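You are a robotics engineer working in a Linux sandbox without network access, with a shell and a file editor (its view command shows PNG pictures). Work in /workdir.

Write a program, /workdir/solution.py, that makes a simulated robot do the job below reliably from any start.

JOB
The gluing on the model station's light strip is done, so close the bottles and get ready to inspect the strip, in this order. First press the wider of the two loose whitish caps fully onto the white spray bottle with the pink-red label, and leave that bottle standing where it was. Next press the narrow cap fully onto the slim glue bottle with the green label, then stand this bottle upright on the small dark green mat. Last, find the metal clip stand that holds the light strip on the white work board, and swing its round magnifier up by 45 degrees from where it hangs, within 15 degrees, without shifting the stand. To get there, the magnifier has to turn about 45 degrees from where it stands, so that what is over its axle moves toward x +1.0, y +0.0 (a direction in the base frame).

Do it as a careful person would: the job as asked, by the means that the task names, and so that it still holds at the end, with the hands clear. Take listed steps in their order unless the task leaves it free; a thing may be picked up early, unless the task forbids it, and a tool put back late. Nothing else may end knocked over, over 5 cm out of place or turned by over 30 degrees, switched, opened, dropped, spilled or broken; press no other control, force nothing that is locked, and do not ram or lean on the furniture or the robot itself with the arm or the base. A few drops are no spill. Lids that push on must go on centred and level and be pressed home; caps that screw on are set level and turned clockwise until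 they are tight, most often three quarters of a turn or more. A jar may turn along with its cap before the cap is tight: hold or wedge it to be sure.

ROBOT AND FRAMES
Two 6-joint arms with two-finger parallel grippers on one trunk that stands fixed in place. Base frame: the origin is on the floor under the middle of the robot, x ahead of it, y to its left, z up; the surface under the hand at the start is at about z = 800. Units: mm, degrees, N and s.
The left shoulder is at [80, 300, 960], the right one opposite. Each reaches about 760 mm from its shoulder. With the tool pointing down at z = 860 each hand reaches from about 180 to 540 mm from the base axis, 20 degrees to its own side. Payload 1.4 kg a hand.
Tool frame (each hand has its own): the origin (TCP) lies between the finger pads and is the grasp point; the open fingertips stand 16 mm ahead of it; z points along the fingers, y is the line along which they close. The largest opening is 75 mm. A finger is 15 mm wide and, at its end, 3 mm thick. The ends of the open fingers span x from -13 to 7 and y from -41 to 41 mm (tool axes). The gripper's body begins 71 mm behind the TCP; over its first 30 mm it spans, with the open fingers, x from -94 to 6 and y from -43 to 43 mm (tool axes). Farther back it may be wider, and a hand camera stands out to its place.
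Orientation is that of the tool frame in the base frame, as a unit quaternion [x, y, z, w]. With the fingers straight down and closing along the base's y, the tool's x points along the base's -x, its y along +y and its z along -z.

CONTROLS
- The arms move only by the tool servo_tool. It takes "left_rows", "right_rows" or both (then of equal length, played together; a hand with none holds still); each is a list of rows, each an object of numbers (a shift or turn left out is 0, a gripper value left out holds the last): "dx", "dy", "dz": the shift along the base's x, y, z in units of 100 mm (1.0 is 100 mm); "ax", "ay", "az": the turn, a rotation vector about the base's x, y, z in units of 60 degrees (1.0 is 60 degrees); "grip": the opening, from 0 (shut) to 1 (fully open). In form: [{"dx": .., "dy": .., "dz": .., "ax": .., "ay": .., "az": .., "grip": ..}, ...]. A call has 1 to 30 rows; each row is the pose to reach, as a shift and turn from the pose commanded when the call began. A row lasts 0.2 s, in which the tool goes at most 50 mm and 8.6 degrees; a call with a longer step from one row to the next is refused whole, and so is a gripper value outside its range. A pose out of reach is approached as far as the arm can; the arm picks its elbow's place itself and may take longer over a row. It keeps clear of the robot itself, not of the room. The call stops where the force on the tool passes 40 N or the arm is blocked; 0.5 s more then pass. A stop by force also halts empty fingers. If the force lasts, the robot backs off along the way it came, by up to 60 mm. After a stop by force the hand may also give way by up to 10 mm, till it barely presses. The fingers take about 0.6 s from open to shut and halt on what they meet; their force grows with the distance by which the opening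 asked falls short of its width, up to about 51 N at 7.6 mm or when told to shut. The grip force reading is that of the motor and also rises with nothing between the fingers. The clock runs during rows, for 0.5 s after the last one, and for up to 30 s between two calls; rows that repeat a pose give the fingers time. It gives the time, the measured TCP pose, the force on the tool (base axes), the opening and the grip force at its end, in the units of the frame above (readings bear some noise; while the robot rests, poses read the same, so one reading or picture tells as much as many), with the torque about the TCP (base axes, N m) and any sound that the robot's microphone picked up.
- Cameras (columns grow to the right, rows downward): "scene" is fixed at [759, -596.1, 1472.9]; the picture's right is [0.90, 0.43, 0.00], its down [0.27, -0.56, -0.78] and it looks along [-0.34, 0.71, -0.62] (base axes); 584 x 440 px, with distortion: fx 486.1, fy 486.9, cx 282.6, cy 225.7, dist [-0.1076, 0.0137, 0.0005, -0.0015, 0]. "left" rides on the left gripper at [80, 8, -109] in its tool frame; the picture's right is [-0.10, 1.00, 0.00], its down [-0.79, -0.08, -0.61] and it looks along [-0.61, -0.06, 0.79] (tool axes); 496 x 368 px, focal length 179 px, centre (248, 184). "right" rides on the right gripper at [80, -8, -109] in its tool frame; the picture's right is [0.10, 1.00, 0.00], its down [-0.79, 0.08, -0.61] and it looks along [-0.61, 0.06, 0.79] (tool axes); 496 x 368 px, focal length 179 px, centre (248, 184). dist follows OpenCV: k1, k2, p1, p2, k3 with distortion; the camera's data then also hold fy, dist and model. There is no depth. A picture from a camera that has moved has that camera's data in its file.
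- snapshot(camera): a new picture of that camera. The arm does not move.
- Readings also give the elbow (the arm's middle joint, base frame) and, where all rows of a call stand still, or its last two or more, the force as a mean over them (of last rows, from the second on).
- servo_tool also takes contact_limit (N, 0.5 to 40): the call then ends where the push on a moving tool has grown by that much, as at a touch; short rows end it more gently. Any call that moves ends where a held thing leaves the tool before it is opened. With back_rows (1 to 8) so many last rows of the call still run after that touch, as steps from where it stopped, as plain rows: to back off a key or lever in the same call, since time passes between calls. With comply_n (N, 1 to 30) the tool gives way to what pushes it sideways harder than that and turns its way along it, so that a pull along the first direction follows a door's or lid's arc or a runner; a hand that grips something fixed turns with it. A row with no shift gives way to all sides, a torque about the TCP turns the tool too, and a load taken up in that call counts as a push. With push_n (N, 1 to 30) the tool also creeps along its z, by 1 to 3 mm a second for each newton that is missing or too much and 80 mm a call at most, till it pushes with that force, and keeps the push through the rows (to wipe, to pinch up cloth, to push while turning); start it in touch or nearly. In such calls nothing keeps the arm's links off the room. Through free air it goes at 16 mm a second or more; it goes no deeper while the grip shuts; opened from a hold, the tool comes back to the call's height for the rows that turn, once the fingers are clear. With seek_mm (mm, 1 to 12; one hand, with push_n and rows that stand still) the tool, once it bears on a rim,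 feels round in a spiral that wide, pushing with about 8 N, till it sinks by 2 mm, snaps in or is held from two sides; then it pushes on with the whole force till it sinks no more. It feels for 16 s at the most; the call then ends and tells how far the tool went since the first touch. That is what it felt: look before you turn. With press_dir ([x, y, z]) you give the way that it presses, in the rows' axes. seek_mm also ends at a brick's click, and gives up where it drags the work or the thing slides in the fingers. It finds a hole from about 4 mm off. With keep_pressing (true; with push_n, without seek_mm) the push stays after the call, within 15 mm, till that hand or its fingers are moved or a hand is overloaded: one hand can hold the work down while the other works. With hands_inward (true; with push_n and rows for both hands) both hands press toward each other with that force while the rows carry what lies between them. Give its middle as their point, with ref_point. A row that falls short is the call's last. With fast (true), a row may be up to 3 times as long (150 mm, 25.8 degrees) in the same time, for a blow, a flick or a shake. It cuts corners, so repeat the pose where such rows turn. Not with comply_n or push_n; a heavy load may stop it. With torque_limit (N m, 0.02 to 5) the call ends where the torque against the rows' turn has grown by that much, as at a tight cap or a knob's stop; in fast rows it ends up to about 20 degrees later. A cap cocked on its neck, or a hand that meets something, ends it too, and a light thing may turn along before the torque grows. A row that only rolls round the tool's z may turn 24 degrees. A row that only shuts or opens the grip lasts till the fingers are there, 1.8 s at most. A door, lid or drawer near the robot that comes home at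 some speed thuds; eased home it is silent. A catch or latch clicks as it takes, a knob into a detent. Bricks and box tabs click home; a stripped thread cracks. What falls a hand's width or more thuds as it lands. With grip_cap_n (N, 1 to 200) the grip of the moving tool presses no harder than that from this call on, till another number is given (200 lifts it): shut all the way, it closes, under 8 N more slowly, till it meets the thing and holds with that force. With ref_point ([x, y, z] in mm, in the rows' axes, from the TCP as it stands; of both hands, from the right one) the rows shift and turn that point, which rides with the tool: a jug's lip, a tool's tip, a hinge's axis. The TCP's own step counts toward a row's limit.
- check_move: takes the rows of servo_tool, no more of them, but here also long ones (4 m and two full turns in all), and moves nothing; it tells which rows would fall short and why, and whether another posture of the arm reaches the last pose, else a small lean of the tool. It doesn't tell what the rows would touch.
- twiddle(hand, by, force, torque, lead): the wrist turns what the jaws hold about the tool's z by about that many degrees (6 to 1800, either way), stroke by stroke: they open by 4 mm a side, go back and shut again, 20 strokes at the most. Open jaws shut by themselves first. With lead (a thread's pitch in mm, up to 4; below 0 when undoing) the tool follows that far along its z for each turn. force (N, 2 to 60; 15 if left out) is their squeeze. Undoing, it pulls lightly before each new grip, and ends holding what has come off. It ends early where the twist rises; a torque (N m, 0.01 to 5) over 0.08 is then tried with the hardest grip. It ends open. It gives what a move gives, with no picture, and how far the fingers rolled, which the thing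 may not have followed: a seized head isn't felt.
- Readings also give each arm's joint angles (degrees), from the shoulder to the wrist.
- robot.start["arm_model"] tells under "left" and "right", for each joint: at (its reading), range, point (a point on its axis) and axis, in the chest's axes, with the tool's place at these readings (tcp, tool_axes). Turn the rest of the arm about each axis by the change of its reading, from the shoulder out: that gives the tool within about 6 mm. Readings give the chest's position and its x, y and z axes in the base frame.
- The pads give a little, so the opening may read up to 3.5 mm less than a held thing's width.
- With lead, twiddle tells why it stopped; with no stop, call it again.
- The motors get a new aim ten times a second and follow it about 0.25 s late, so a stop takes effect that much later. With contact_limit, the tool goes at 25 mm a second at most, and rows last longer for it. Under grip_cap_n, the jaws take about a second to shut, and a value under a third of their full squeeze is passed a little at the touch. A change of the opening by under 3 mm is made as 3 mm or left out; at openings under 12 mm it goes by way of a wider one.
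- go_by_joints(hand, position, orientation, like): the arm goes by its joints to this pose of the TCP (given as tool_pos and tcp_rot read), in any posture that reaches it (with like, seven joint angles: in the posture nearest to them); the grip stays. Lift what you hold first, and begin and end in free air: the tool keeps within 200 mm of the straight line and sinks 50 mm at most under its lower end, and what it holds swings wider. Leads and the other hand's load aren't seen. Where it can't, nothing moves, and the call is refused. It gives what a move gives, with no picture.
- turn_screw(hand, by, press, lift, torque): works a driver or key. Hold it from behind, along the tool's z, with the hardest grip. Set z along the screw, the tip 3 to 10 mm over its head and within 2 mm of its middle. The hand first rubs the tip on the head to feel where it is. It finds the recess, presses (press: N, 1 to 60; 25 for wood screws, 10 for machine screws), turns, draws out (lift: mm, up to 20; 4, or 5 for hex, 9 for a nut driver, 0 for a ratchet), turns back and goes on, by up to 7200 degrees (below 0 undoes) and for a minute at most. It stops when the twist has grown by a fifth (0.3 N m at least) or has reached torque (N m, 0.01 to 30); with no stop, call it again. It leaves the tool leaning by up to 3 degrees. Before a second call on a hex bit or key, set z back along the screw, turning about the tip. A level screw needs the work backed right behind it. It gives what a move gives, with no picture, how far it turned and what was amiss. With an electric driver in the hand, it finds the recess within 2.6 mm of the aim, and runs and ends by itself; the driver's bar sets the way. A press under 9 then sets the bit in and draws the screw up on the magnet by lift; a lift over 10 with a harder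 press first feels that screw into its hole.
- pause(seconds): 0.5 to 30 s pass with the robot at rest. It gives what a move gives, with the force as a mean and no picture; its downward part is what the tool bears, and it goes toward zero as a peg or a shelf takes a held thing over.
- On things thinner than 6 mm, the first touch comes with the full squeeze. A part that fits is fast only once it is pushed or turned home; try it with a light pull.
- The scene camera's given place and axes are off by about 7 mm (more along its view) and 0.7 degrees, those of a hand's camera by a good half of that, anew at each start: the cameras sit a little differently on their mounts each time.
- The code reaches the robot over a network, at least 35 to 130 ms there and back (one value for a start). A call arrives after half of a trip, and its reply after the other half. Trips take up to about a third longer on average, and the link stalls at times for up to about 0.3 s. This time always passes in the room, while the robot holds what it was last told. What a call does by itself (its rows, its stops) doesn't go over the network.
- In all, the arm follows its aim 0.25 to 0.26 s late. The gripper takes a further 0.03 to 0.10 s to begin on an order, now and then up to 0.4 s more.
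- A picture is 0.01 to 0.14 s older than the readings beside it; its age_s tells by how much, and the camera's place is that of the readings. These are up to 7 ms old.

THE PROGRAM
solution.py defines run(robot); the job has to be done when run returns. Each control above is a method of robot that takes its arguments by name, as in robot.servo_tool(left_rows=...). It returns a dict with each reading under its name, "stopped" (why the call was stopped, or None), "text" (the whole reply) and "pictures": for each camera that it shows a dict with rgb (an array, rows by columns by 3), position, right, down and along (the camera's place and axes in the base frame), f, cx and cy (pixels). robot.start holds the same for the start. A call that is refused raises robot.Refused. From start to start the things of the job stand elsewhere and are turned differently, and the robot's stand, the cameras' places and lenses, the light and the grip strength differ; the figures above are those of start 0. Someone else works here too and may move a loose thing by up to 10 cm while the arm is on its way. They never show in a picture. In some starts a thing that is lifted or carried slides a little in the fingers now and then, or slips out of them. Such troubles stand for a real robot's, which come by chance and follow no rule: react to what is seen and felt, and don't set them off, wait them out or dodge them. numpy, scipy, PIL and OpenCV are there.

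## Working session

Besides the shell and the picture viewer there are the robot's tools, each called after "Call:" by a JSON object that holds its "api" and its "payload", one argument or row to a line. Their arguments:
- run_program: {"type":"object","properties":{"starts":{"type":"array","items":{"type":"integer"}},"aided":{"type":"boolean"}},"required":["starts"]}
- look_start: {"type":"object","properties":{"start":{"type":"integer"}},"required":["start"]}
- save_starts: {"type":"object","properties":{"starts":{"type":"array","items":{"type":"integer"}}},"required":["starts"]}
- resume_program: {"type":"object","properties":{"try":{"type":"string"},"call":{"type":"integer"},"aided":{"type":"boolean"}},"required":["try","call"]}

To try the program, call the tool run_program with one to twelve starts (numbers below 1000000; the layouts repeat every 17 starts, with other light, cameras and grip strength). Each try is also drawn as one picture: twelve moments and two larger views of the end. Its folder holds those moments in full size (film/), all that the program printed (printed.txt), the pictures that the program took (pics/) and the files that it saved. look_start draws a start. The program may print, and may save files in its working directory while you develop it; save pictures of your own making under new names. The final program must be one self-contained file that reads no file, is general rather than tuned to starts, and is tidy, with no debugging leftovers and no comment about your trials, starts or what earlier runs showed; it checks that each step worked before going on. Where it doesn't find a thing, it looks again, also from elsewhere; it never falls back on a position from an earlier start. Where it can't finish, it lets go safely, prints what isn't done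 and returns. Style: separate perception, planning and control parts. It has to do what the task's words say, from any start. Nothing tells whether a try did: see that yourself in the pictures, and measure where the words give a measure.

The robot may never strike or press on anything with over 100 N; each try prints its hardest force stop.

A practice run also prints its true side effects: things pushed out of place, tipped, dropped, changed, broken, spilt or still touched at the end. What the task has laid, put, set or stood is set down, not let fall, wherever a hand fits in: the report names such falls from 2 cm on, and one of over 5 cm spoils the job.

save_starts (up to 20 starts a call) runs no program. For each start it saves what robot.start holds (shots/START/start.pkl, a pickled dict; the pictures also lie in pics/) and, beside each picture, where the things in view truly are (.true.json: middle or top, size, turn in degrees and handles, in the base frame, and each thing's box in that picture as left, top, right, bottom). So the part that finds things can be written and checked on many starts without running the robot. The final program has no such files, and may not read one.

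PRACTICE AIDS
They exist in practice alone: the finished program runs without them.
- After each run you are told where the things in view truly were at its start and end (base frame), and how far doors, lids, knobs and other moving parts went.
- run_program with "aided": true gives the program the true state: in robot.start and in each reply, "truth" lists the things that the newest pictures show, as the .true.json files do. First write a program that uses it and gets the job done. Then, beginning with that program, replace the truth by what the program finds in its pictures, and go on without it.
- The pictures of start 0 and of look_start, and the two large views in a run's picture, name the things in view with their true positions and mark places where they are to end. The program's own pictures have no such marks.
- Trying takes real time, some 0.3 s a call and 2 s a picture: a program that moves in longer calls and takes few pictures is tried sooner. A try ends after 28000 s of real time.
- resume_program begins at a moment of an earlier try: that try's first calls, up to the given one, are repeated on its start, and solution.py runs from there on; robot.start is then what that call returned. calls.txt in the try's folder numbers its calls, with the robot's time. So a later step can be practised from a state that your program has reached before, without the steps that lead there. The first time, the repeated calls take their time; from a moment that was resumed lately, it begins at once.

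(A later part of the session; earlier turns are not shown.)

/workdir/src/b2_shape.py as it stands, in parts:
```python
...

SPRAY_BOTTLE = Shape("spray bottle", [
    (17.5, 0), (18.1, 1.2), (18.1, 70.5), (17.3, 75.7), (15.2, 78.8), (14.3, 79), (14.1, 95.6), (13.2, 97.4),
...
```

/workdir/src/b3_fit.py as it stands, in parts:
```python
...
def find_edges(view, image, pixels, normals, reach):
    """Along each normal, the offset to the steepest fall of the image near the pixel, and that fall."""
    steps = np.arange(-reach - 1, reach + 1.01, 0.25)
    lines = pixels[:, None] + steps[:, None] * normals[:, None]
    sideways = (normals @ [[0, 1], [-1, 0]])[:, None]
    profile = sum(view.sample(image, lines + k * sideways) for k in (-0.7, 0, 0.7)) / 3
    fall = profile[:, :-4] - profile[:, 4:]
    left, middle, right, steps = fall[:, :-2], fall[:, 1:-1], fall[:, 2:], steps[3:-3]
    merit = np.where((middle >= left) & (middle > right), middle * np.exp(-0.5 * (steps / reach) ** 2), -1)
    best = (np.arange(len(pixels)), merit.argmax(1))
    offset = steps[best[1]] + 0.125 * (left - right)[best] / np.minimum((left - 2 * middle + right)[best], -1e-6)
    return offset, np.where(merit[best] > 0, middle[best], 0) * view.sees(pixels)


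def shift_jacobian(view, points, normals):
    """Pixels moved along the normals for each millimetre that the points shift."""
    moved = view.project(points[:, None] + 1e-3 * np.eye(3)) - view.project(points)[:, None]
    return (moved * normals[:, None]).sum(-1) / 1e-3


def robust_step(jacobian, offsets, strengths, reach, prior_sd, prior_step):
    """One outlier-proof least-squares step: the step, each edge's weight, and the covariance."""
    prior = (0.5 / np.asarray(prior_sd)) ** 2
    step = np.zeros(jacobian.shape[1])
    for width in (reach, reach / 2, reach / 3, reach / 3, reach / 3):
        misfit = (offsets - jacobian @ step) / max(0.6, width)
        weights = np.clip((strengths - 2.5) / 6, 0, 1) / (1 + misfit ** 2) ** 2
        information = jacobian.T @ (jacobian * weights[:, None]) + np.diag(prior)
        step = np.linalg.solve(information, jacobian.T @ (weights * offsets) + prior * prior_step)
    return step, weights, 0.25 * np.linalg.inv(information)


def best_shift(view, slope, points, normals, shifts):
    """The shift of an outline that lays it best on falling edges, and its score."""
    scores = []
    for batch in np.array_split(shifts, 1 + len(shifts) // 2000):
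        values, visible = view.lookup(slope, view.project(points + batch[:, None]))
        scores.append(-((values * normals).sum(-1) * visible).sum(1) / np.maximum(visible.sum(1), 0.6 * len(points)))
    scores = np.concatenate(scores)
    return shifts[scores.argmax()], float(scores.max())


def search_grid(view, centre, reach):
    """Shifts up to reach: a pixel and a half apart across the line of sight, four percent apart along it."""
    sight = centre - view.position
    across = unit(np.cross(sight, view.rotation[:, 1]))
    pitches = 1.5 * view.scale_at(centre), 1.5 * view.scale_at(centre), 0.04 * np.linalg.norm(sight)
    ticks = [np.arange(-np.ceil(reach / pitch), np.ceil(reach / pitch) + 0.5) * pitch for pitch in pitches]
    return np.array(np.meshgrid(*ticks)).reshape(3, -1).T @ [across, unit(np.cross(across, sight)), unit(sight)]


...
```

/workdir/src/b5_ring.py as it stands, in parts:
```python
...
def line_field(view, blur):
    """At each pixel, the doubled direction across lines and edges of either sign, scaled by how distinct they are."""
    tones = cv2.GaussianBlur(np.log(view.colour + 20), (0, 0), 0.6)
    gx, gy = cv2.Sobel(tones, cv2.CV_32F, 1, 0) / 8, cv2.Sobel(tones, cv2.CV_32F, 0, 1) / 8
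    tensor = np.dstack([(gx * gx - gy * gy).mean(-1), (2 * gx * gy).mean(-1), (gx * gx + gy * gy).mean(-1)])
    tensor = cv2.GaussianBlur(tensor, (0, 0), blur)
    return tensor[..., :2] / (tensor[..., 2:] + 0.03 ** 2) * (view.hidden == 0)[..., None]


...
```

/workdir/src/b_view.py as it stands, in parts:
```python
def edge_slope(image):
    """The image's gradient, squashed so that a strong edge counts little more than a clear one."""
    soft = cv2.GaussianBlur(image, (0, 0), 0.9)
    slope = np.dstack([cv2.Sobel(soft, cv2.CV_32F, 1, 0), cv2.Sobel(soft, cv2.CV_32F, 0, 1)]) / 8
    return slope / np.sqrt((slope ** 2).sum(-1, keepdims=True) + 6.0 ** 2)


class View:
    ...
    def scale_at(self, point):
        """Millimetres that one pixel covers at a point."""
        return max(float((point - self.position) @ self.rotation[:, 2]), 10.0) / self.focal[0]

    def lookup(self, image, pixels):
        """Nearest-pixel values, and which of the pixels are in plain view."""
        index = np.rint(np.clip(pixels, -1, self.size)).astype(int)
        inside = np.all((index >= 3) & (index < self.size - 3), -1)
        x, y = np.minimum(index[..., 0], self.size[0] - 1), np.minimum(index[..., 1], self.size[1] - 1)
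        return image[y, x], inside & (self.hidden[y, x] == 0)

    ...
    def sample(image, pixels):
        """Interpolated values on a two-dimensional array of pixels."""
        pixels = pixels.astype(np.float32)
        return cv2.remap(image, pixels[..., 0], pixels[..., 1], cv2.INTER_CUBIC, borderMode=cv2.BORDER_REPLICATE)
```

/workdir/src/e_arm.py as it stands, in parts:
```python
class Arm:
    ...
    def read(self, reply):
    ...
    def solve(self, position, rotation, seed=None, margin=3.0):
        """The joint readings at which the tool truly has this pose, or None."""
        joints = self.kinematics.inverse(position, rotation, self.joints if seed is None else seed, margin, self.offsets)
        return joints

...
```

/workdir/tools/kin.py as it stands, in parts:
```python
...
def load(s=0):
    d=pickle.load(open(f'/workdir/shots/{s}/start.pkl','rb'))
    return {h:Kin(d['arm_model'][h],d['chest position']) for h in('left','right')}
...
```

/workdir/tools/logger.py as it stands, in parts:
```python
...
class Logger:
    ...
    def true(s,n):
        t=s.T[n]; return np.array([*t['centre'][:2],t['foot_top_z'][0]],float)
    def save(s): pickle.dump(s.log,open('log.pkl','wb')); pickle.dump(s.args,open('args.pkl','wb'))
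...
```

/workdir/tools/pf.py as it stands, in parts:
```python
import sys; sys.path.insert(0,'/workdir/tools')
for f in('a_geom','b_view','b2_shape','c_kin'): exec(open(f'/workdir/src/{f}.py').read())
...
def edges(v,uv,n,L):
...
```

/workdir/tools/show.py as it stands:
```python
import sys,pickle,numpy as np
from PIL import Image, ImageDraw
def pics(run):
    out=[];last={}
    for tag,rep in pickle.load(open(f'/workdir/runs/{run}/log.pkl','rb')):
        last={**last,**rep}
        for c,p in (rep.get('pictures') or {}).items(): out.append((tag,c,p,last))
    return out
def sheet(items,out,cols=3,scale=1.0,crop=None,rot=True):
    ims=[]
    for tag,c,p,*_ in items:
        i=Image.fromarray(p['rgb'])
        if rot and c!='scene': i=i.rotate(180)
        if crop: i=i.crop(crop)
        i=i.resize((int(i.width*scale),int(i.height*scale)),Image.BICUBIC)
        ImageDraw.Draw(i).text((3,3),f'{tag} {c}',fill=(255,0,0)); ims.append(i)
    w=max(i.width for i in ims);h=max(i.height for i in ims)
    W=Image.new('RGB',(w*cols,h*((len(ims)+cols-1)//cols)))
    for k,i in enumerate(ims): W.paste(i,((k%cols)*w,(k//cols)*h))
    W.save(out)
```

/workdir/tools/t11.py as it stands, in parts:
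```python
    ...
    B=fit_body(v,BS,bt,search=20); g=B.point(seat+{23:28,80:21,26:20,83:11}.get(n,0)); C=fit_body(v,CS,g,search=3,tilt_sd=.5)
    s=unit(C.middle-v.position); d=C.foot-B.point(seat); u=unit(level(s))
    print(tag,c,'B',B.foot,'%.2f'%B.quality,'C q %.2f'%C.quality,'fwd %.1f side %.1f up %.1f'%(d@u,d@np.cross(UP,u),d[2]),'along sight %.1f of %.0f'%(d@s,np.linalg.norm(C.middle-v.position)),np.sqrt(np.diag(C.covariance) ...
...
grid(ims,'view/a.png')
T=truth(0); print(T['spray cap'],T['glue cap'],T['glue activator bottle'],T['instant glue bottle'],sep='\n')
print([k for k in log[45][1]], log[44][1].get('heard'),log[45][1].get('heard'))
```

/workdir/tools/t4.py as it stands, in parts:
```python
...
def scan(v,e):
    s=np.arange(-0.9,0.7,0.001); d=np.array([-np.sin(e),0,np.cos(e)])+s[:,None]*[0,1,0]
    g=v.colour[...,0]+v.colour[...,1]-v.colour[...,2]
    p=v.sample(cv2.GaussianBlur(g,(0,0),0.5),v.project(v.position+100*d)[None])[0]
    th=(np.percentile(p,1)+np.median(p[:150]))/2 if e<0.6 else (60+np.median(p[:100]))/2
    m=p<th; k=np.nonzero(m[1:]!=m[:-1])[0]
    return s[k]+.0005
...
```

View /workdir/view/a.png

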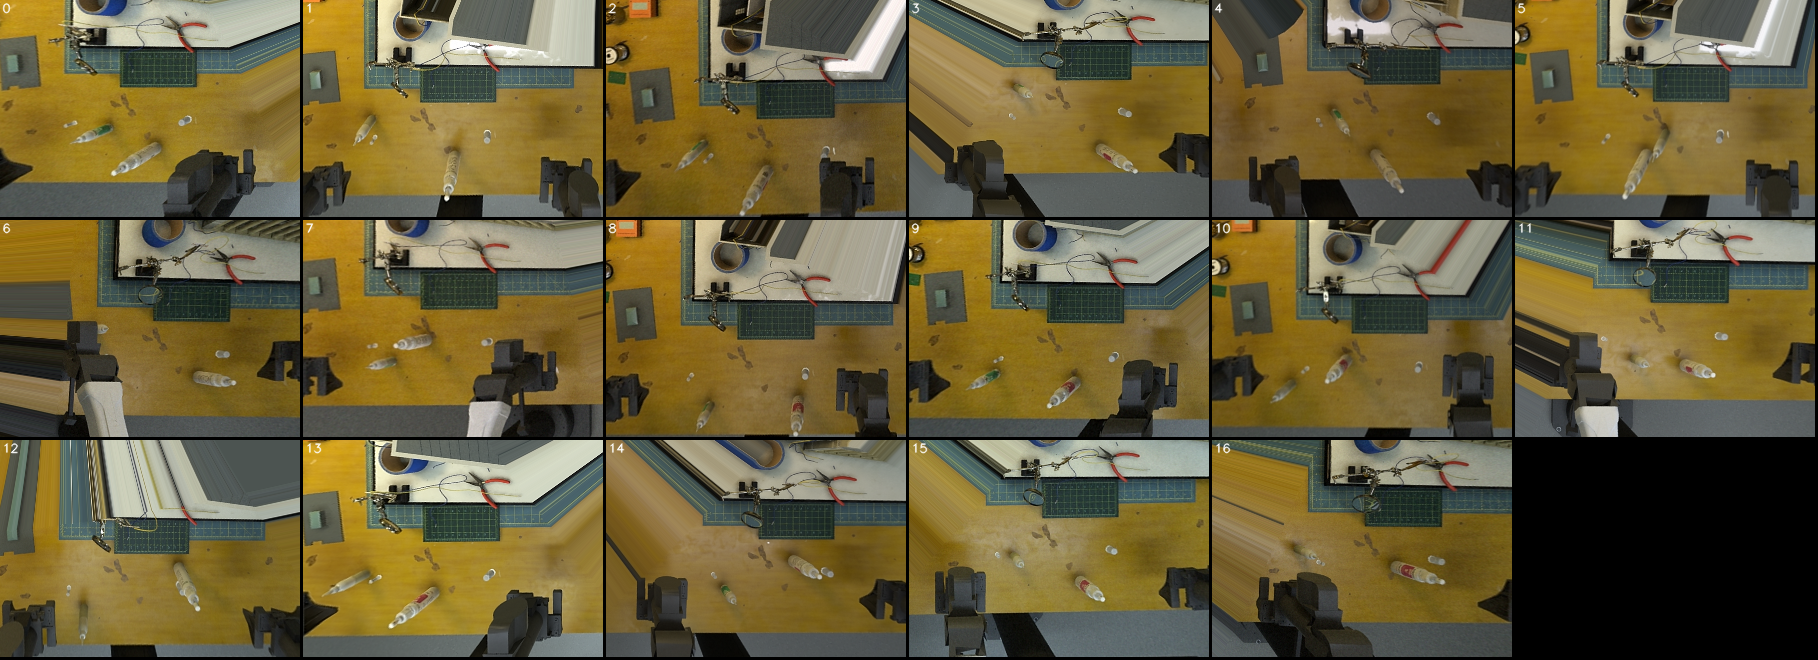

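```bash
cd /workdir; mkdir -p old; cp -r src old/src1; rm src/*.py
cat > src/00_head.py <<'EOF'
"""Cap the spray bottle and the glue bottle, stand the glue bottle on the green mat, and swing the magnifier up.

Lengths are in mm, angles in degrees and forces in N, in the base frame unless a name says otherwise.
"""
from dataclasses import dataclass

import cv2
import numpy as np
from scipy.spatial.transform import Rotation

# ======================================================================================================================
# Geometry
# ======================================================================================================================

UP = np.array([0.0, 0.0, 1.0])


def turn(rotvec):
    """Rotation matrix of a rotation vector."""
    return Rotation.from_rotvec(np.asarray(rotvec, float), degrees=True).as_matrix()


def turn_of(matrix):
    """Rotation vector of a rotation matrix."""
    return Rotation.from_matrix(matrix).as_rotvec(degrees=True)


def length(vector):
    return float(np.linalg.norm(vector))


def unit(vector):
    return vector / np.maximum(np.linalg.norm(vector, axis=-1, keepdims=True), 1e-9)


def level(vector):
    """The horizontal part of a vector."""
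    return np.asarray(vector, float) * [1.0, 1.0, 0.0]


def heading(yaw):
    return np.array([np.cos(np.radians(yaw)), np.sin(np.radians(yaw)), 0.0])


def yaw_of(vector):
    return float(np.degrees(np.arctan2(vector[1], vector[0])))


def angle_between(a, b):
    return float(np.degrees(np.arccos(np.clip(unit(a) @ unit(b), -1.0, 1.0))))


def turn_onto(a, b):
    """The shortest turn that takes direction a to direction b."""
    return turn(unit(np.cross(a, b)) * angle_between(a, b))


def tool_rotation(yaw, pitch):
    """Tool axes for jaws that close level, the fingers leaning from straight down toward the heading."""
    return turn([0, 0, yaw]) @ turn([0, -pitch, 0]) @ np.diag([-1.0, 1.0, -1.0])


def lattice(*ticks):
    """All combinations of the ticks, one to a row."""
    return np.stack(np.meshgrid(*ticks, indexing="ij"), -1).reshape(-1, len(ticks))


def span(reach, pitch):
    """Ticks at this pitch, from at least -reach to at least reach."""
    count = np.ceil(reach / pitch)
    return np.arange(-count, count + 0.5) * pitch
EOF
cat > src/10_things.py <<'EOF'


# ======================================================================================================================
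# The things of the job
# ======================================================================================================================

class Shape:
    """A body of revolution, given by its (radius, height) profile from the foot up."""

    def __init__(self, name, profile):
        self.name = name
        self.profile = np.array(profile, float)
        self.radius, self.height = self.profile.max(0)

    def topped_by(self, cap, seat):
        """This shape with a cap whose rim sits at that height."""
        return Shape(self.name, np.vstack([self.profile[self.profile[:, 1] < seat], cap.profile + [0, seat]]))

    def contains(self, offsets, axis):
        """Which of these offsets from the foot lie inside the body."""
        height = offsets @ axis
        radius = np.sqrt(np.maximum((offsets ** 2).sum(-1) - height ** 2, 0))
        return radius < np.interp(height, self.profile[:, 1], self.profile[:, 0], left=-1, right=-1)

    def outline(self, foot, axis, eye, step):
        """Points on the silhouette as seen from eye, about step apart, and their outward normals."""
        to_eye = eye - foot
        rise = to_eye @ axis
        distance = max(length(to_eye - rise * axis), 1e-3)
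        front = (to_eye - rise * axis) / distance
        corners = np.vstack([[0, 0], self.profile, [0, self.height]])
        sides = np.diff(corners, axis=0)
        normals = unit(sides[:, ::-1] * [1, -1])
        found = []  # rows of: radius, height, angle from the front, radial and axial part of the normal
        for start, side, normal in zip(corners, sides, normals):
            if normal[0] > 0.05:
                count = max(1, round(length(side) / step))
                r, z = (start + (np.arange(count)[:, None] + 0.5) / count * side).T
                cosine = (r + normal[1] / normal[0] * (z - rise)) / distance
                rows = np.c_[r, z, np.arccos(np.clip(cosine, -1, 1)), np.tile(normal, (count, 1))]
                found.append(rows[np.abs(cosine) < 1])
        for (r, z), below, above in zip(self.profile, normals, normals[1:]):
            if below[0] * above[1] > below[1] * above[0]:
                count = max(3, int(np.pi * r / step))
                around = (np.arange(count) + 0.5) / count * np.pi
                sight = np.c_[r - distance * np.cos(around), np.full(count, z - rise)]
                a, b = sight @ below, sight @ above
                normal = unit(np.abs(b)[:, None] * below + np.abs(a)[:, None] * above)
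                found.append(np.c_[np.full(count, r), np.full(count, z), around, normal][a * b < 0])
        rows = np.vstack(found)
        rows = np.vstack([rows, rows * [1, 1, -1, 1, 1]])
        outward = np.cos(rows[:, 2:3]) * front + np.sin(rows[:, 2:3]) * np.cross(axis, front)
        points = rows[:, :1] * outward + rows[:, 1:2] * axis
        normals = rows[:, 3:4] * outward + rows[:, 4:5] * axis
        along = np.linspace(-0.6, 0.6, 81)[:, None] * self.height
        probes = (points + 0.3 * normals)[:, None] + unit(points - to_eye)[:, None] * along
        free = ~self.contains(probes, axis).any(1)
        return foot + points[free], normals[free]


@dataclass
class Body:
    """A shape at a place; if it was fitted to a picture, also how well, and how much of it was in view."""

    shape: Shape
    foot: np.ndarray
    axis: np.ndarray
    quality: float = 0.0
    seen: float = 0.0
    tilt_covariance: np.ndarray = None

    @property
    def name(self):
        return self.shape.name

    @property
    def middle(self):
        return self.point(self.shape.height / 2)

    @property
    def tilt(self):
        return angle_between(self.axis, UP)

    def point(self, height):
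        return self.foot + height * self.axis

    def placed(self, position, rotation):
        """The same body, given in a frame's own axes, in the axes that hold that frame."""
        return Body(self.shape, position + rotation @ self.foot, rotation @ self.axis)

    def relative_to(self, position, rotation):
        return Body(self.shape, (self.foot - position) @ rotation, self.axis @ rotation)


@dataclass
class Closure:
    """A bottle and its push-on cap."""

    bottle: Shape
    cap: Shape
    seat: float  # height of the cap's rim on the closed bottle
    grip_height: float  # of the tool's point over the cap's rim


SPRAY = Closure(
    Shape("spray bottle", [(17.5, 0), (18.1, 1.2), (18.1, 70.5), (17.3, 75.7), (15.2, 78.8), (14.3, 79), (14.1, 95.6),
                           (13.2, 97.4), (8.6, 97.9), (8.5, 103.8), (2.1, 104), (2.1, 109), (6.25, 109.5),
                           (6.25, 119.8), (5, 121)]),
    Shape("wide cap", [(11.1, 0), (11.1, 2.5), (10.8, 3.5), (10, 25), (9.4, 27), (8, 28)]),
    seat=98.0, grip_height=25.0)
GLUE = Closure(
    Shape("glue bottle", [(11, 0), (13.1, 2.2), (13.1, 56.5), (12.3, 61.9), (10, 66), (8.45, 68.1), (8.4, 74.8),
                          (7.3, 76.8), (4.2, 77.6), (3.6, 81), (1, 95)]),
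    Shape("narrow cap", [(6.1, 0), (6.1, 1.6), (4.3, 8.5), (3.55, 14), (3.55, 20.3), (4.9, 20.8), (4.9, 22.5)]),
    seat=77.0, grip_height=24.0)

BENCH_HEIGHT = 800.0
BENCH_MIDDLE, BENCH_REACH = np.array([450.0, 0.0, BENCH_HEIGHT]), (220.0, 420.0)  # the part that the hands can work on
MAT_SIZE, MAT_THICKNESS = (230.0, 114.0), 4.0

RING_RADIUS, RING_THICKNESS, LENS_RADIUS = 30.0, 8.0, 28.4
RING_HEIGHT = BENCH_HEIGHT + 56.0
RING_ARM = np.array([-69.0, 3.0, -25.0])  # from the hinge to the middle of the hanging ring
RING_NORMAL = unit(np.array([-0.63, 0.53, 0.57]))
HINGE_AXIS = np.array([0.0, 1.0, 0.0])  # what is over the axle moves toward +x
SWING = 45.0


@dataclass
class Mat:
    middle: np.ndarray
    along: np.ndarray
    across: np.ndarray  # away from the robot

    def margin(self, point):
        """How far a point lies inside the mat's edges."""
        offset = point - self.middle
        return min(MAT_SIZE[0] / 2 - abs(offset @ self.along), MAT_SIZE[1] / 2 - abs(offset @ self.across))


@dataclass
class Magnifier:
    hinge: np.ndarray
    angle: float = 0.0  # swung up from where it hung

    @property
    def swung(self):
        return turn(HINGE_AXIS * self.angle)

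    @property
    def middle(self):
        return self.hinge + self.swung @ RING_ARM

    @property
    def normal(self):
        return self.swung @ RING_NORMAL
EOF
cat > src/20_view.py <<'EOF'


# ======================================================================================================================
# Perception
# ======================================================================================================================

def edge_slope(image):
    """The image's gradient, squashed so that a strong edge counts little more than a clear one."""
    soft = cv2.GaussianBlur(image, (0, 0), 0.9)
    slope = np.dstack([cv2.Sobel(soft, cv2.CV_32F, 1, 0), cv2.Sobel(soft, cv2.CV_32F, 0, 1)]) / 8
    return slope / np.sqrt((slope ** 2).sum(-1, keepdims=True) + 6.0 ** 2)


def sample(image, pixels):
    """Interpolated values on a two-dimensional array of pixels."""
    pixels = np.clip(pixels, -9, 9999).astype(np.float32)
    return cv2.remap(image, pixels[..., 0], pixels[..., 1], cv2.INTER_CUBIC, borderMode=cv2.BORDER_REPLICATE)


def circle(radius, normal, count):
    first = unit(np.cross(normal, [0.0, 0.0, 1.0] if abs(normal[2]) < 0.9 else [1.0, 0.0, 0.0]))
    around = np.linspace(0, 2 * np.pi, count, endpoint=False)[:, None]
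    return radius * (np.cos(around) * first + np.sin(around) * np.cross(normal, first))


class View:
    """One picture with the camera that took it, and a mask of the pixels that something known covers."""

    def __init__(self, picture):
        self.position = np.array(picture["position"], float)
        axes = np.array([picture["right"], picture["down"], picture["along"]], float)
        self.rotation = Rotation.from_matrix(axes.T).as_matrix()
        self.focal = np.array([picture["f"], picture.get("fy", picture["f"])], float)
        self.centre = np.array([picture["cx"], picture["cy"]], float) - 0.5
        self.dist = np.array(picture["dist"], float) if "dist" in picture else None
        colour = np.array(picture["rgb"][..., :3], np.float32)
        self.size = np.array(colour.shape[1::-1])
        self.hidden = np.zeros(colour.shape[:2], np.uint8)
        self.colour = colour * (130.0 / max(float(np.percentile(colour[..., 1], 85)), 30.0))
        self.pale = cv2.GaussianBlur(self.colour[..., 2] - 0.35 * self.colour[..., 0], (0, 0), 0.6)
        self.slope = edge_slope(self.pale)

    def project(self, points):
        local = (points - self.position) @ self.rotation
        xy = local[..., :2] / np.maximum(local[..., 2:], 1e-3)
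        if self.dist is not None:
            k1, k2, p1, p2, k3 = self.dist
            x, y = xy[..., :1], xy[..., 1:]
            rr = np.minimum(x * x + y * y, 1.5)
            skew = np.concatenate([2 * p1 * x * y + p2 * (rr + 2 * x * x), p1 * (rr + 2 * y * y) + 2 * p2 * x * y], -1)
            xy = xy * (1 + rr * (k1 + rr * (k2 + rr * k3))) + skew
        return xy * self.focal + self.centre

    def depth(self, points):
        return (points - self.position) @ self.rotation[:, 2]

    def scale_at(self, point):
        """Millimetres that one pixel covers at a point."""
        return max(float(self.depth(point)), 10.0) / self.focal[0]

    def flatten(self, normals):
        """The directions in the picture of an outline's normals."""
        return unit((normals @ self.rotation)[:, :2])

    def lookup(self, image, pixels):
        """Nearest-pixel values, and which of the pixels are in plain view."""
        index = np.rint(np.clip(pixels, -1, self.size)).astype(int)
        inside = np.all((index >= 3) & (index < self.size - 3), -1)
        x, y = np.minimum(index[..., 0], self.size[0] - 1), np.minimum(index[..., 1], self.size[1] - 1)
        return image[y, x], inside & (self.hidden[y, x] == 0)

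    def sees(self, pixels):
        return self.lookup(self.hidden, pixels)[1]

    def share_seen(self, body):
        return float(self.sees(self.project(body.point(np.linspace(0, body.shape.height, 7)[:, None]))).mean())

    def cover(self, corners, convex=True):
        """Mask a polygon, or the hull of some points, with a rim of one pixel."""
        if self.depth(corners).min() > 5:
            pixels = np.rint(np.clip(self.project(corners), -2000, 2000) * 16).astype(np.int32)
            pixels = cv2.convexHull(pixels) if convex else pixels
            cv2.fillPoly(self.hidden, [pixels], 1, shift=4)
            cv2.polylines(self.hidden, [pixels], True, 1, 2, shift=4)

    def cover_body(self, body, margin=0.5):
        rings = [body.point(height) + circle(radius + margin, body.axis, 16) for radius, height in body.shape.profile]
        for lower, upper in zip(rings, rings[1:]):
            self.cover(np.vstack([lower, upper]))

    def cover_spheres(self, spheres):
        for sphere in spheres:
            self.cover(sphere[:3] + circle(sphere[3], unit(sphere[:3] - self.position), 12))
EOF
cat > src/22_fit.py <<'EOF'


def find_edges(view, image, pixels, normals, reach):
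    """Along each normal, the offset to the steepest fall of the image near the pixel, and that fall."""
    steps = np.arange(-reach - 1, reach + 1.01, 0.25)
    lines = pixels[:, None] + steps[:, None] * normals[:, None]
    sideways = (normals @ [[0, 1], [-1, 0]])[:, None]
    profile = sum(sample(image, lines + k * sideways) for k in (-0.7, 0, 0.7)) / 3
    fall = profile[:, :-4] - profile[:, 4:]
    left, middle, right, steps = fall[:, :-2], fall[:, 1:-1], fall[:, 2:], steps[3:-3]
    merit = np.where((middle >= left) & (middle > right), middle * np.exp(-0.5 * (steps / reach) ** 2), -1)
    best = (np.arange(len(pixels)), merit.argmax(1))
    offset = steps[best[1]] + 0.125 * (left - right)[best] / np.minimum((left - 2 * middle + right)[best], -1e-6)
    found = (merit[best] > 0) & view.sees(pixels)
    return np.where(found, offset, 0), np.where(found, middle[best], 0)


def shift_jacobian(view, points, normals):
    """Pixels moved along the normals for each millimetre that the points shift."""
    moved = view.project(points[:, None] + 1e-3 * np.eye(3)) - view.project(points)[:, None]
    return (moved * normals[:, None]).sum(-1) / 1e-3


def robust_step(jacobian, offsets, strengths, reach, prior_sd, prior_step):
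    """One outlier-proof least-squares step: the step, each edge's weight, and the covariance."""
    prior = (0.5 / np.asarray(prior_sd)) ** 2
    step = np.zeros(jacobian.shape[1])
    for width in (reach, reach / 2, reach / 3, reach / 3, reach / 3):
        misfit = (offsets - jacobian @ step) / max(0.6, width)
        weights = np.clip((strengths - 2.5) / 6, 0, 1) / (1 + misfit ** 2) ** 2
        information = jacobian.T @ (jacobian * weights[:, None]) + np.diag(prior)
        step = np.linalg.solve(information, jacobian.T @ (weights * offsets) + prior * prior_step)
    return step, weights, 0.25 * np.linalg.inv(information)


def best_shift(view, slope, points, normals, shifts):
    """The shift of an outline that lays it best on falling edges, and its score."""
    scores = []
    for batch in np.array_split(shifts, 1 + len(shifts) // 2000):
        values, visible = view.lookup(slope, view.project(points + batch[:, None]))
        scores.append(-((values * normals).sum(-1) * visible).sum(1) / np.maximum(visible.sum(1), 0.6 * len(points)))
    scores = np.concatenate(scores)
    return shifts[scores.argmax()], float(scores.max())


def search_grid(view, centre, reach):
    """Shifts up to reach: a pixel and a half apart across the line of sight, four percent apart along it."""
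    sight = centre - view.position
    across = unit(np.cross(sight, view.rotation[:, 1]))
    ticks = span(reach, 1.5 * view.scale_at(centre))
    axes = [across, unit(np.cross(across, sight)), unit(sight)]
    return lattice(ticks, ticks, span(reach, 0.04 * length(sight))) @ axes


def coarse_outline(view, body):
    step = max(1.5 * view.scale_at(body.middle), body.shape.height / 20)
    points, normals = body.shape.outline(body.foot, body.axis, view.position, step)
    return points, view.flatten(normals)


def fit_body(view, guess, search=0.0, tilt_sd=2.0, shift_sd=30.0):
    """Fit a pale body's outline to a picture, starting within search mm of it."""
    shape, middle, axis, swell = guess.shape, guess.middle, guess.axis, 0.0
    for reach in (search, search / 4) if search else ():
        outline = coarse_outline(view, Body(shape, middle - axis * shape.height / 2, axis))
        middle = middle + best_shift(view, view.slope, *outline, search_grid(view, middle, reach))[0]
    for reach in (4, 3, 3, 2, 2, 1.5, 1.5):
        step = max(1.5 * view.scale_at(middle), shape.height / 150)
        points, normals = shape.outline(middle - axis * shape.height / 2, axis, view.position, step)
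        normals = view.flatten(normals)
        pixels = view.project(points) + swell * normals
        offsets, strengths = find_edges(view, view.pale, pixels, normals, reach)
        shifting = shift_jacobian(view, points, normals)
        jacobian = np.c_[shifting, np.radians(np.cross(points - middle, shifting)), np.ones(len(points))]
        prior_sd = [shift_sd] * 3 + [tilt_sd] * 3 + [0.15]
        back = np.r_[guess.middle - middle, np.degrees(np.cross(axis, guess.axis)), -swell]
        change, weights, covariance = robust_step(jacobian, offsets, strengths, reach, prior_sd, back)
        middle, axis, swell = middle + change[:3], turn(change[3:6]) @ axis, swell + change[6]
    visible = view.sees(pixels)
    quality = weights.sum() / max(visible.sum(), 0.4 * len(pixels))
    found = Body(shape, middle - axis * shape.height / 2, axis, quality, visible.mean(), covariance[3:5, 3:5])
    found.uv, found.w = pixels, weights  # DEV
    return found


def scan_bench(view, shape, middle, reach, tile=50.0):
    """The best match of a standing shape in each tile of the bench around a point, best first."""
    matches = []
    for offset in lattice(span(reach[0] - tile / 2, tile), span(reach[1] - tile / 2, tile), [0.0]):
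        body = Body(shape, level(middle) + offset + BENCH_HEIGHT * UP, UP)
        if view.depth(body.middle) > 60 and np.all(np.abs(view.project(body.middle) - view.centre) < 0.6 * view.size):
            ticks = span(tile / 2, max(1.1 * view.scale_at(body.middle), 1.3))
            shift, score = best_shift(view, view.slope, *coarse_outline(view, body), lattice(ticks, ticks, [0.0]))
            matches.append(Body(shape, body.foot + shift, UP, score))
    return sorted(matches, key=lambda match: -match.quality)


def locate(views, shape, middle=BENCH_MIDDLE, reach=BENCH_REACH):
    """The place of a standing shape on which these pictures agree best, and its match in each; else None."""
    scans = [scan_bench(view, shape, middle, reach) for view in views]
    best, best_support = None, 0.05
    for candidate in [match for scan in scans for match in scan[:4]]:
        near = [next((match for match in scan if length(match.foot - candidate.foot) < 30), None) for scan in scans]
        support = sum(view.share_seen(match) * max(match.quality - 0.45, -0.15) / view.scale_at(match.middle)
                      for view, match in zip(views, near) if match)
        if 2 * support > best_support:
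            best, best_support = near, 2 * support
    if best is None:
        return None
    matches = [match if match and match.quality > 0.4 else None for match in best]
    weights = [(match.quality - 0.4) / view.scale_at(match.middle) for view, match in zip(views, matches) if match]
    foot = np.average([match.foot for match in matches if match], 0, weights)
    return Body(shape, foot, UP, best_support), matches


def mat_evidence(view, points):
    """For a grid of points: 1 where the picture is dark green, -1 where it is plainly not, else about 0."""
    pixels = view.project(points)
    red, green, blue = np.moveaxis(cv2.medianBlur(sample(view.colour, pixels), 5), -1, 0)
    mat_green = (green - red > 7) & (green - blue > -3) & (green < 80)
    return (np.where(mat_green, 1.0, np.where(green < 45, -0.1, -1.0)) * view.sees(pixels)).astype(np.float32)


def find_mat(view, cell=4.0):
    """The small dark green mat, or None."""
    xs, ys = span(BENCH_REACH[0] + 120, cell), span(BENCH_REACH[1] + 80, cell)
    points = (BENCH_MIDDLE + lattice(xs, ys, [MAT_THICKNESS])).reshape(len(xs), len(ys), 3)
    evidence = mat_evidence(view, points)
    ticks = span(length(MAT_SIZE) / 2, cell)
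    best, best_score = None, 0.45
    for yaw in range(-90, 90, 3):
        mat = Mat(np.zeros(3), heading(yaw + 90), heading(yaw))
        inside = np.all(np.abs(lattice(ticks, ticks, [0.0]) @ np.c_[mat.along, mat.across]) < np.divide(MAT_SIZE, 2), 1)
        scores = cv2.filter2D(evidence, -1, inside.reshape(len(ticks), -1) / inside.sum(), borderType=0)
        if scores.max() > best_score:
            best_score = scores.max()
            best = Mat(points[scores > best_score - 0.01].mean(0), mat.along, mat.across)
    return best


def line_field(view):
    """At each pixel, the doubled direction across lines and edges of either sign, scaled by how distinct they are."""
    tones = cv2.GaussianBlur(np.log(view.colour + 20), (0, 0), 0.6)
    gx, gy = cv2.Sobel(tones, cv2.CV_32F, 1, 0) / 8, cv2.Sobel(tones, cv2.CV_32F, 0, 1) / 8
    tensor = np.dstack([(gx * gx - gy * gy).mean(-1), (2 * gx * gy).mean(-1), (gx * gx + gy * gy).mean(-1)])
    tensor = cv2.GaussianBlur(tensor, (0, 0), 1.0)
    return tensor[..., :2] / (tensor[..., 2:] + 0.03 ** 2)


def ring_scores(view, field, middles, normal, count=48):
    """For each middle, how well lines in the picture follow the rim of the magnifier's lens."""
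    rim = circle(LENS_RADIUS, normal, count) + 0.4 * RING_THICKNESS * normal
    scores = []
    for batch in np.array_split(middles, 1 + len(middles) // 5000):
        pixels = view.project(batch[:, None] + rim)
        along = unit(np.roll(pixels, 1, 1) - np.roll(pixels, -1, 1))
        across = np.stack([along[..., 1] ** 2 - along[..., 0] ** 2, -2 * along[..., 0] * along[..., 1]], -1)
        visible = view.sees(pixels)
        agreement = (sample(field, pixels) * across).sum(-1) * visible
        scores.append(agreement.sum(1) / np.maximum(visible.sum(1), 0.8 * count))
    return np.concatenate(scores)


def fit_ring(view, guess, search):
    """The magnifier near a guess, at the same angle, and its score."""
    field = line_field(view)
    middles = guess.middle + search_grid(view, guess.middle, search)
    middle = middles[ring_scores(view, field, middles, guess.normal).argmax()]
    middles = middle + search_grid(view, middle, 20 * view.scale_at(middle)) / 4
    scores = ring_scores(view, field, middles, guess.normal, 96)
    weights = np.maximum(scores - 0.9 * scores.max(), 0) + 1e-9
    return Magnifier(guess.hinge + weights @ middles / weights.sum() - guess.middle, guess.angle), float(scores.max())


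def find_magnifier(view):
    """The best match of the hanging magnifier over the far side of the bench, and its score."""
    middles = lattice(np.arange(450, 780, 3.0), span(BENCH_REACH[1], 3.0), RING_HEIGHT + np.array([-8.0, 8.0]))
    middles = middles[view.sees(view.project(middles)) & (view.depth(middles) > 120) & (view.depth(middles) < 480)]
    if not len(middles):
        return None, 0.0
    middle = middles[ring_scores(view, line_field(view), middles, RING_NORMAL, 32).argmax()]
    return fit_ring(view, Magnifier(middle - RING_ARM), 6.0)


def measure_swing(view, hinge):
    """The magnifier's angle about a known hinge, and the score of that match."""
    field = line_field(view)
    best = []
    for angle in np.arange(-6.0, 80.0, 2.0):
        ring = Magnifier(hinge, angle)
        outward = unit(ring.middle - hinge)
        shifts = lattice(span(6, 1.5), span(6, 1.5), [-1.2, 0, 1.2]) @ [outward, HINGE_AXIS, np.cross(HINGE_AXIS, outward)]
        best.append((float(ring_scores(view, field, ring.middle + shifts, ring.normal).max()), angle))
    score, angle = max(best)
    return angle, score
EOF
cat > src/24_finger.py <<'EOF'


# A finger's two edges as its own camera sees them, in tool axes; y counts outward from the pad.
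FINGER_FRONT = np.array([(6.7, 2.3, 15), (6.7, 3.9, 9), (6.5, 6.5, -2.5), (6.4, 7.8, -9), (6.6, 9.5, -15.3),
                         (6.5, 13.7, -24.7), (6.2, 17.5, -32.8), (6.3, 23.5, -47.8), (6.3, 27, -62)])
FINGER_BACK = np.array([(2.7, 0, 16.1), (-5.5, 0, 15), (-11.6, 0.1, 9.2), (-20, 0.4, 0.7), (-27.8, 0.9, -8.1),
                        (-32, 0.9, -14.7), (-60, 1, -62)])


def finger_edge(edge, side, opening):
    return (edge + [0, opening / 2, 0]) * [1, side, 1]


def finger_outline(eye, opening):
    """Points along the ends of both fingers' edges and their outward normals, in tool axes."""
    points, normals = [], []
    for side in (-1, 1):
        for edge, outward in ((FINGER_FRONT[:-2], side), (FINGER_BACK[:-1], -side)):
            corners = finger_edge(edge, side, opening)
            for a, b in zip(corners, corners[1:]):
                normal = unit(np.cross(b - a, a - eye))
                count = int(length(np.cross(b - a, unit(a - eye))))
                points += [a + (b - a) * (k + 0.5) / count for k in range(count)]
                normals += [normal * np.sign(normal[1] * outward)] * count
    return np.array(points), np.array(normals)


def camera_mount_error(view, tcp, rotation, opening):
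    """How far a hand's camera sits from its stated place (tool axes), by the open fingers; and the fit's quality."""
    dark = cv2.GaussianBlur(0.5 * view.colour[..., 2] - view.colour[..., 0], (0, 0), 0.6)
    points, normals = finger_outline((view.position - tcp) @ rotation, opening)
    points, normals = tcp + points @ rotation.T, view.flatten(normals @ rotation.T)
    shift = best_shift(view, edge_slope(dark), points, normals, search_grid(view, tcp, 18.0))[0]
    swell, roll = 0.0, 0.0
    sight = unit(tcp - view.position)
    for reach in (4, 3, 2, 2, 1.5, 1.5):
        moved = tcp + shift + (points - tcp) @ turn(roll * sight).T
        offsets, strengths = find_edges(view, dark, view.project(moved) + swell * normals, normals, reach)
        shifting = shift_jacobian(view, moved, normals)
        jacobian = np.c_[shifting, np.radians(np.cross(moved - tcp - shift, shifting)) @ sight, np.ones(len(points))]
        back = -np.r_[shift, roll, swell]
        change, weights, _ = robust_step(jacobian, offsets, strengths, reach, [10, 10, 10, 0.4, 0.2], back)
        shift, roll, swell = shift + change[:3], roll + change[3], swell + change[4]
    return -shift @ rotation, weights.mean()


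def cover_gripper(view, tcp, rotation, opening):
    """Mask what a gripper's fingers and body hide from its own camera."""
    for side in (-1, 1):
        finger = np.vstack([finger_edge(FINGER_FRONT, side, opening), finger_edge(FINGER_BACK, side, opening)[::-1]])
        view.cover(tcp + finger @ rotation.T, convex=False)
    for half_width, near, far in ((27 + opening / 2, -54, -74), (50, -60, -140)):
        view.cover(tcp + lattice([7], [-half_width, half_width], [near, far]) @ rotation.T)
EOF
cat > tools/dev.py <<'EOF'
import sys,glob,pickle,json,os,time; sys.path.insert(0,'/workdir/tools')
for f in sorted(glob.glob('/workdir/src/*.py')): exec(compile(open(f).read(),f,'exec'))
from show import pics, sheet
from PIL import Image
np.set_printoptions(precision=2,suppress=True,linewidth=200)
NAMES={'spray bottle':'glue activator bottle','glue bottle':'instant glue bottle','wide cap':'spray cap','narrow cap':'glue cap'}
def start(s): return pickle.load(open(f'/workdir/shots/{s}/start.pkl','rb'))
def truth(s):
    T={}
    for c in ['scene','left','right']:
        for t in json.load(open(f'/workdir/shots/{s}/pics/000_{c}.true.json'))['things']: T.setdefault(t['name'],t)
    return T
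def draw(v,fits,pad=12,size=300,flip=True):
    uv=np.vstack([f.uv for f in fits]); H,W=v.colour.shape[:2]
    x0,y0=np.clip(uv.min(0)-pad,0,[W-10,H-10]).astype(int); x1,y1=np.clip(uv.max(0)+pad,10,[W,H]).astype(int)
    S=size/max(y1-y0,x1-x0)
    im=cv2.resize(np.clip(v.colour[y0:y1,x0:x1]*1.15,0,255).astype(np.uint8),None,fx=S,fy=S,interpolation=cv2.INTER_CUBIC)
    for f in fits:
        for p,w,s in zip(f.uv,f.w,v.sees(f.uv)):
            cv2.circle(im,tuple(np.round(((np.clip(p,-999,999)-[x0,y0]+.5)*S-.5)*16).astype(int).tolist()),12,(0,255,0) if w>0.3 else (0,0,255) if not s else (255,0,0),-1,cv2.LINE_AA,4)
    return np.ascontiguousarray(im[::-1,::-1] if flip and v.dist is None else im)
def grid(ims,out,width=1900,labels=None):
    rows=[[]];x=0
    for k,i in enumerate(ims):
        i=np.ascontiguousarray(i)
        if labels: cv2.putText(i,str(labels[k]),(2,12),0,0.4,(255,255,255),1,cv2.LINE_AA)
        if x+i.shape[1]>width and rows[-1]: rows.append([]);x=0
        rows[-1].append(i);x+=i.shape[1]+3
    R=[]
    for r in rows:
        h=max(i.shape[0] for i in r); R.append(np.hstack([np.pad(i,((0,h-i.shape[0]+3),(0,3),(0,0))) for i in r]))
    w=max(r.shape[1] for r in R)
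    Image.fromarray(np.vstack([np.pad(r,((0,0),(0,w-r.shape[1]),(0,0))) for r in R])).save(out)
EOF
cat > tools/t13.py <<'EOF'
from dev import *
for s in range(17):
    S=start(s);T=truth(s); v=View(S['pictures']['scene']); t=time.time(); o=f'{s:2d} '
    for sh in(SPRAY.bottle,GLUE.bottle,SPRAY.cap,GLUE.cap):
        sc=scan_bench(v,sh,BENCH_MIDDLE,BENCH_REACH); c=np.array(T[NAMES[sh.name]]['centre']); e=length(level(sc[0].foot-c))
        alt=next(m for m in sc if length(m.foot-sc[0].foot)>30)
        o+='| %3.0f %.2f/%.2f '%(e,sc[0].quality,alt.quality)+('!' if e>25 else ' ')
        if sc[0].quality>0.45: v.cover_body(sc[0],2)
    m=find_mat(v); print(o,m.middle-T['small craft mat']['centre'],yaw_of(m.across),'%.1fs'%(time.time()-t))
EOF
python tools/t13.py
```

```text
 0 |   8 0.94/0.49  |   9 0.90/0.46  |   8 0.97/0.80  |   7 0.93/0.59   [ 0. -2.  1.] 0.0 3.1s
 1 |   7 0.79/0.44  |   8 0.88/0.44  |   8 0.91/0.67  |   6 0.94/0.56   [-2.  6.  1.] -3.0000000000000004 2.7s
 2 |   9 0.88/0.53  |  14 0.87/0.45  |   3 0.84/0.77  |  13 0.91/0.60   [0. 4. 1.] 0.0 2.6s
 3 |  27 0.89/0.40 !| 123 0.60/0.43 !|  27 0.96/0.61 !|  20 0.89/0.65   [20. 20.  1.] 0.0 3.1s
 4 |   2 0.74/0.48  |   2 0.76/0.53  |   5 0.95/0.70  |   3 0.91/0.67   [ 0.   -0.86  1.  ] -3.0000000000000004 2.0s
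 5 |   5 0.84/0.40  |   7 0.60/0.48  |   5 0.90/0.80  |   6 0.94/0.62   [-0.67 -5.33  1.  ] -3.0000000000000004 2.7s
 6 |   1 0.94/0.40  |   6 0.66/0.44  |   1 0.96/0.64  | 359 0.57/0.56 ! [ 4. -8.  1.] 0.0 2.8s
 7 |  16 0.93/0.66  |  17 0.88/0.57  |  16 0.96/0.87  |  18 0.95/0.60   [-8.  4.  1.] 0.0 1.9s
 8 |  18 0.55/0.52  |  18 0.68/0.57  |  13 0.93/0.77  |  16 0.93/0.63   [ 0. 14.  1.] 0.0 2.1s
 9 |   8 0.91/0.59  |   6 0.89/0.49  |   9 0.95/0.78  |   7 0.94/0.75   [ 2. -6.  1.] 0.0 2.2s
10 |  15 0.89/0.54  |  18 0.86/0.60  |  17 0.92/0.83  |  19 0.93/0.74   [ 17.33 -10.67   1.  ] 0.0 2.1s
11 |   2 0.85/0.44  | 282 0.48/0.47 !|   4 0.96/0.68  |   8 0.90/0.69   [13.33 -5.33  1.  ] 3.0000000000000004 2.9s
12 |  24 0.75/0.48  | 293 0.49/0.45 !|  30 0.75/0.72 !|  23 0.90/0.65   [20. 14.  1.] -3.0000000000000004 4.0s
13 |   4 0.93/0.42  |   5 0.89/0.48  |   5 0.96/0.77  |   6 0.94/0.72   [ 3.33 -3.33  1.  ] 0.0 2.8s
14 |   6 0.87/0.46  | 229 0.80/0.57 !|  10 0.95/0.74  |   8 0.90/0.76   [12.  0.  1.] 0.0 3.1s
15 |  22 0.85/0.41  | 200 0.68/0.49 !|  25 0.96/0.75  |  19 0.85/0.66   [28. 10.  1.] 0.0 2.6s
16 |   7 0.90/0.48  | 400 0.45/0.45 !| 372 0.54/0.52 !|   5 0.88/0.66   [-3. -2.  1.] 0.0 3.4s
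```

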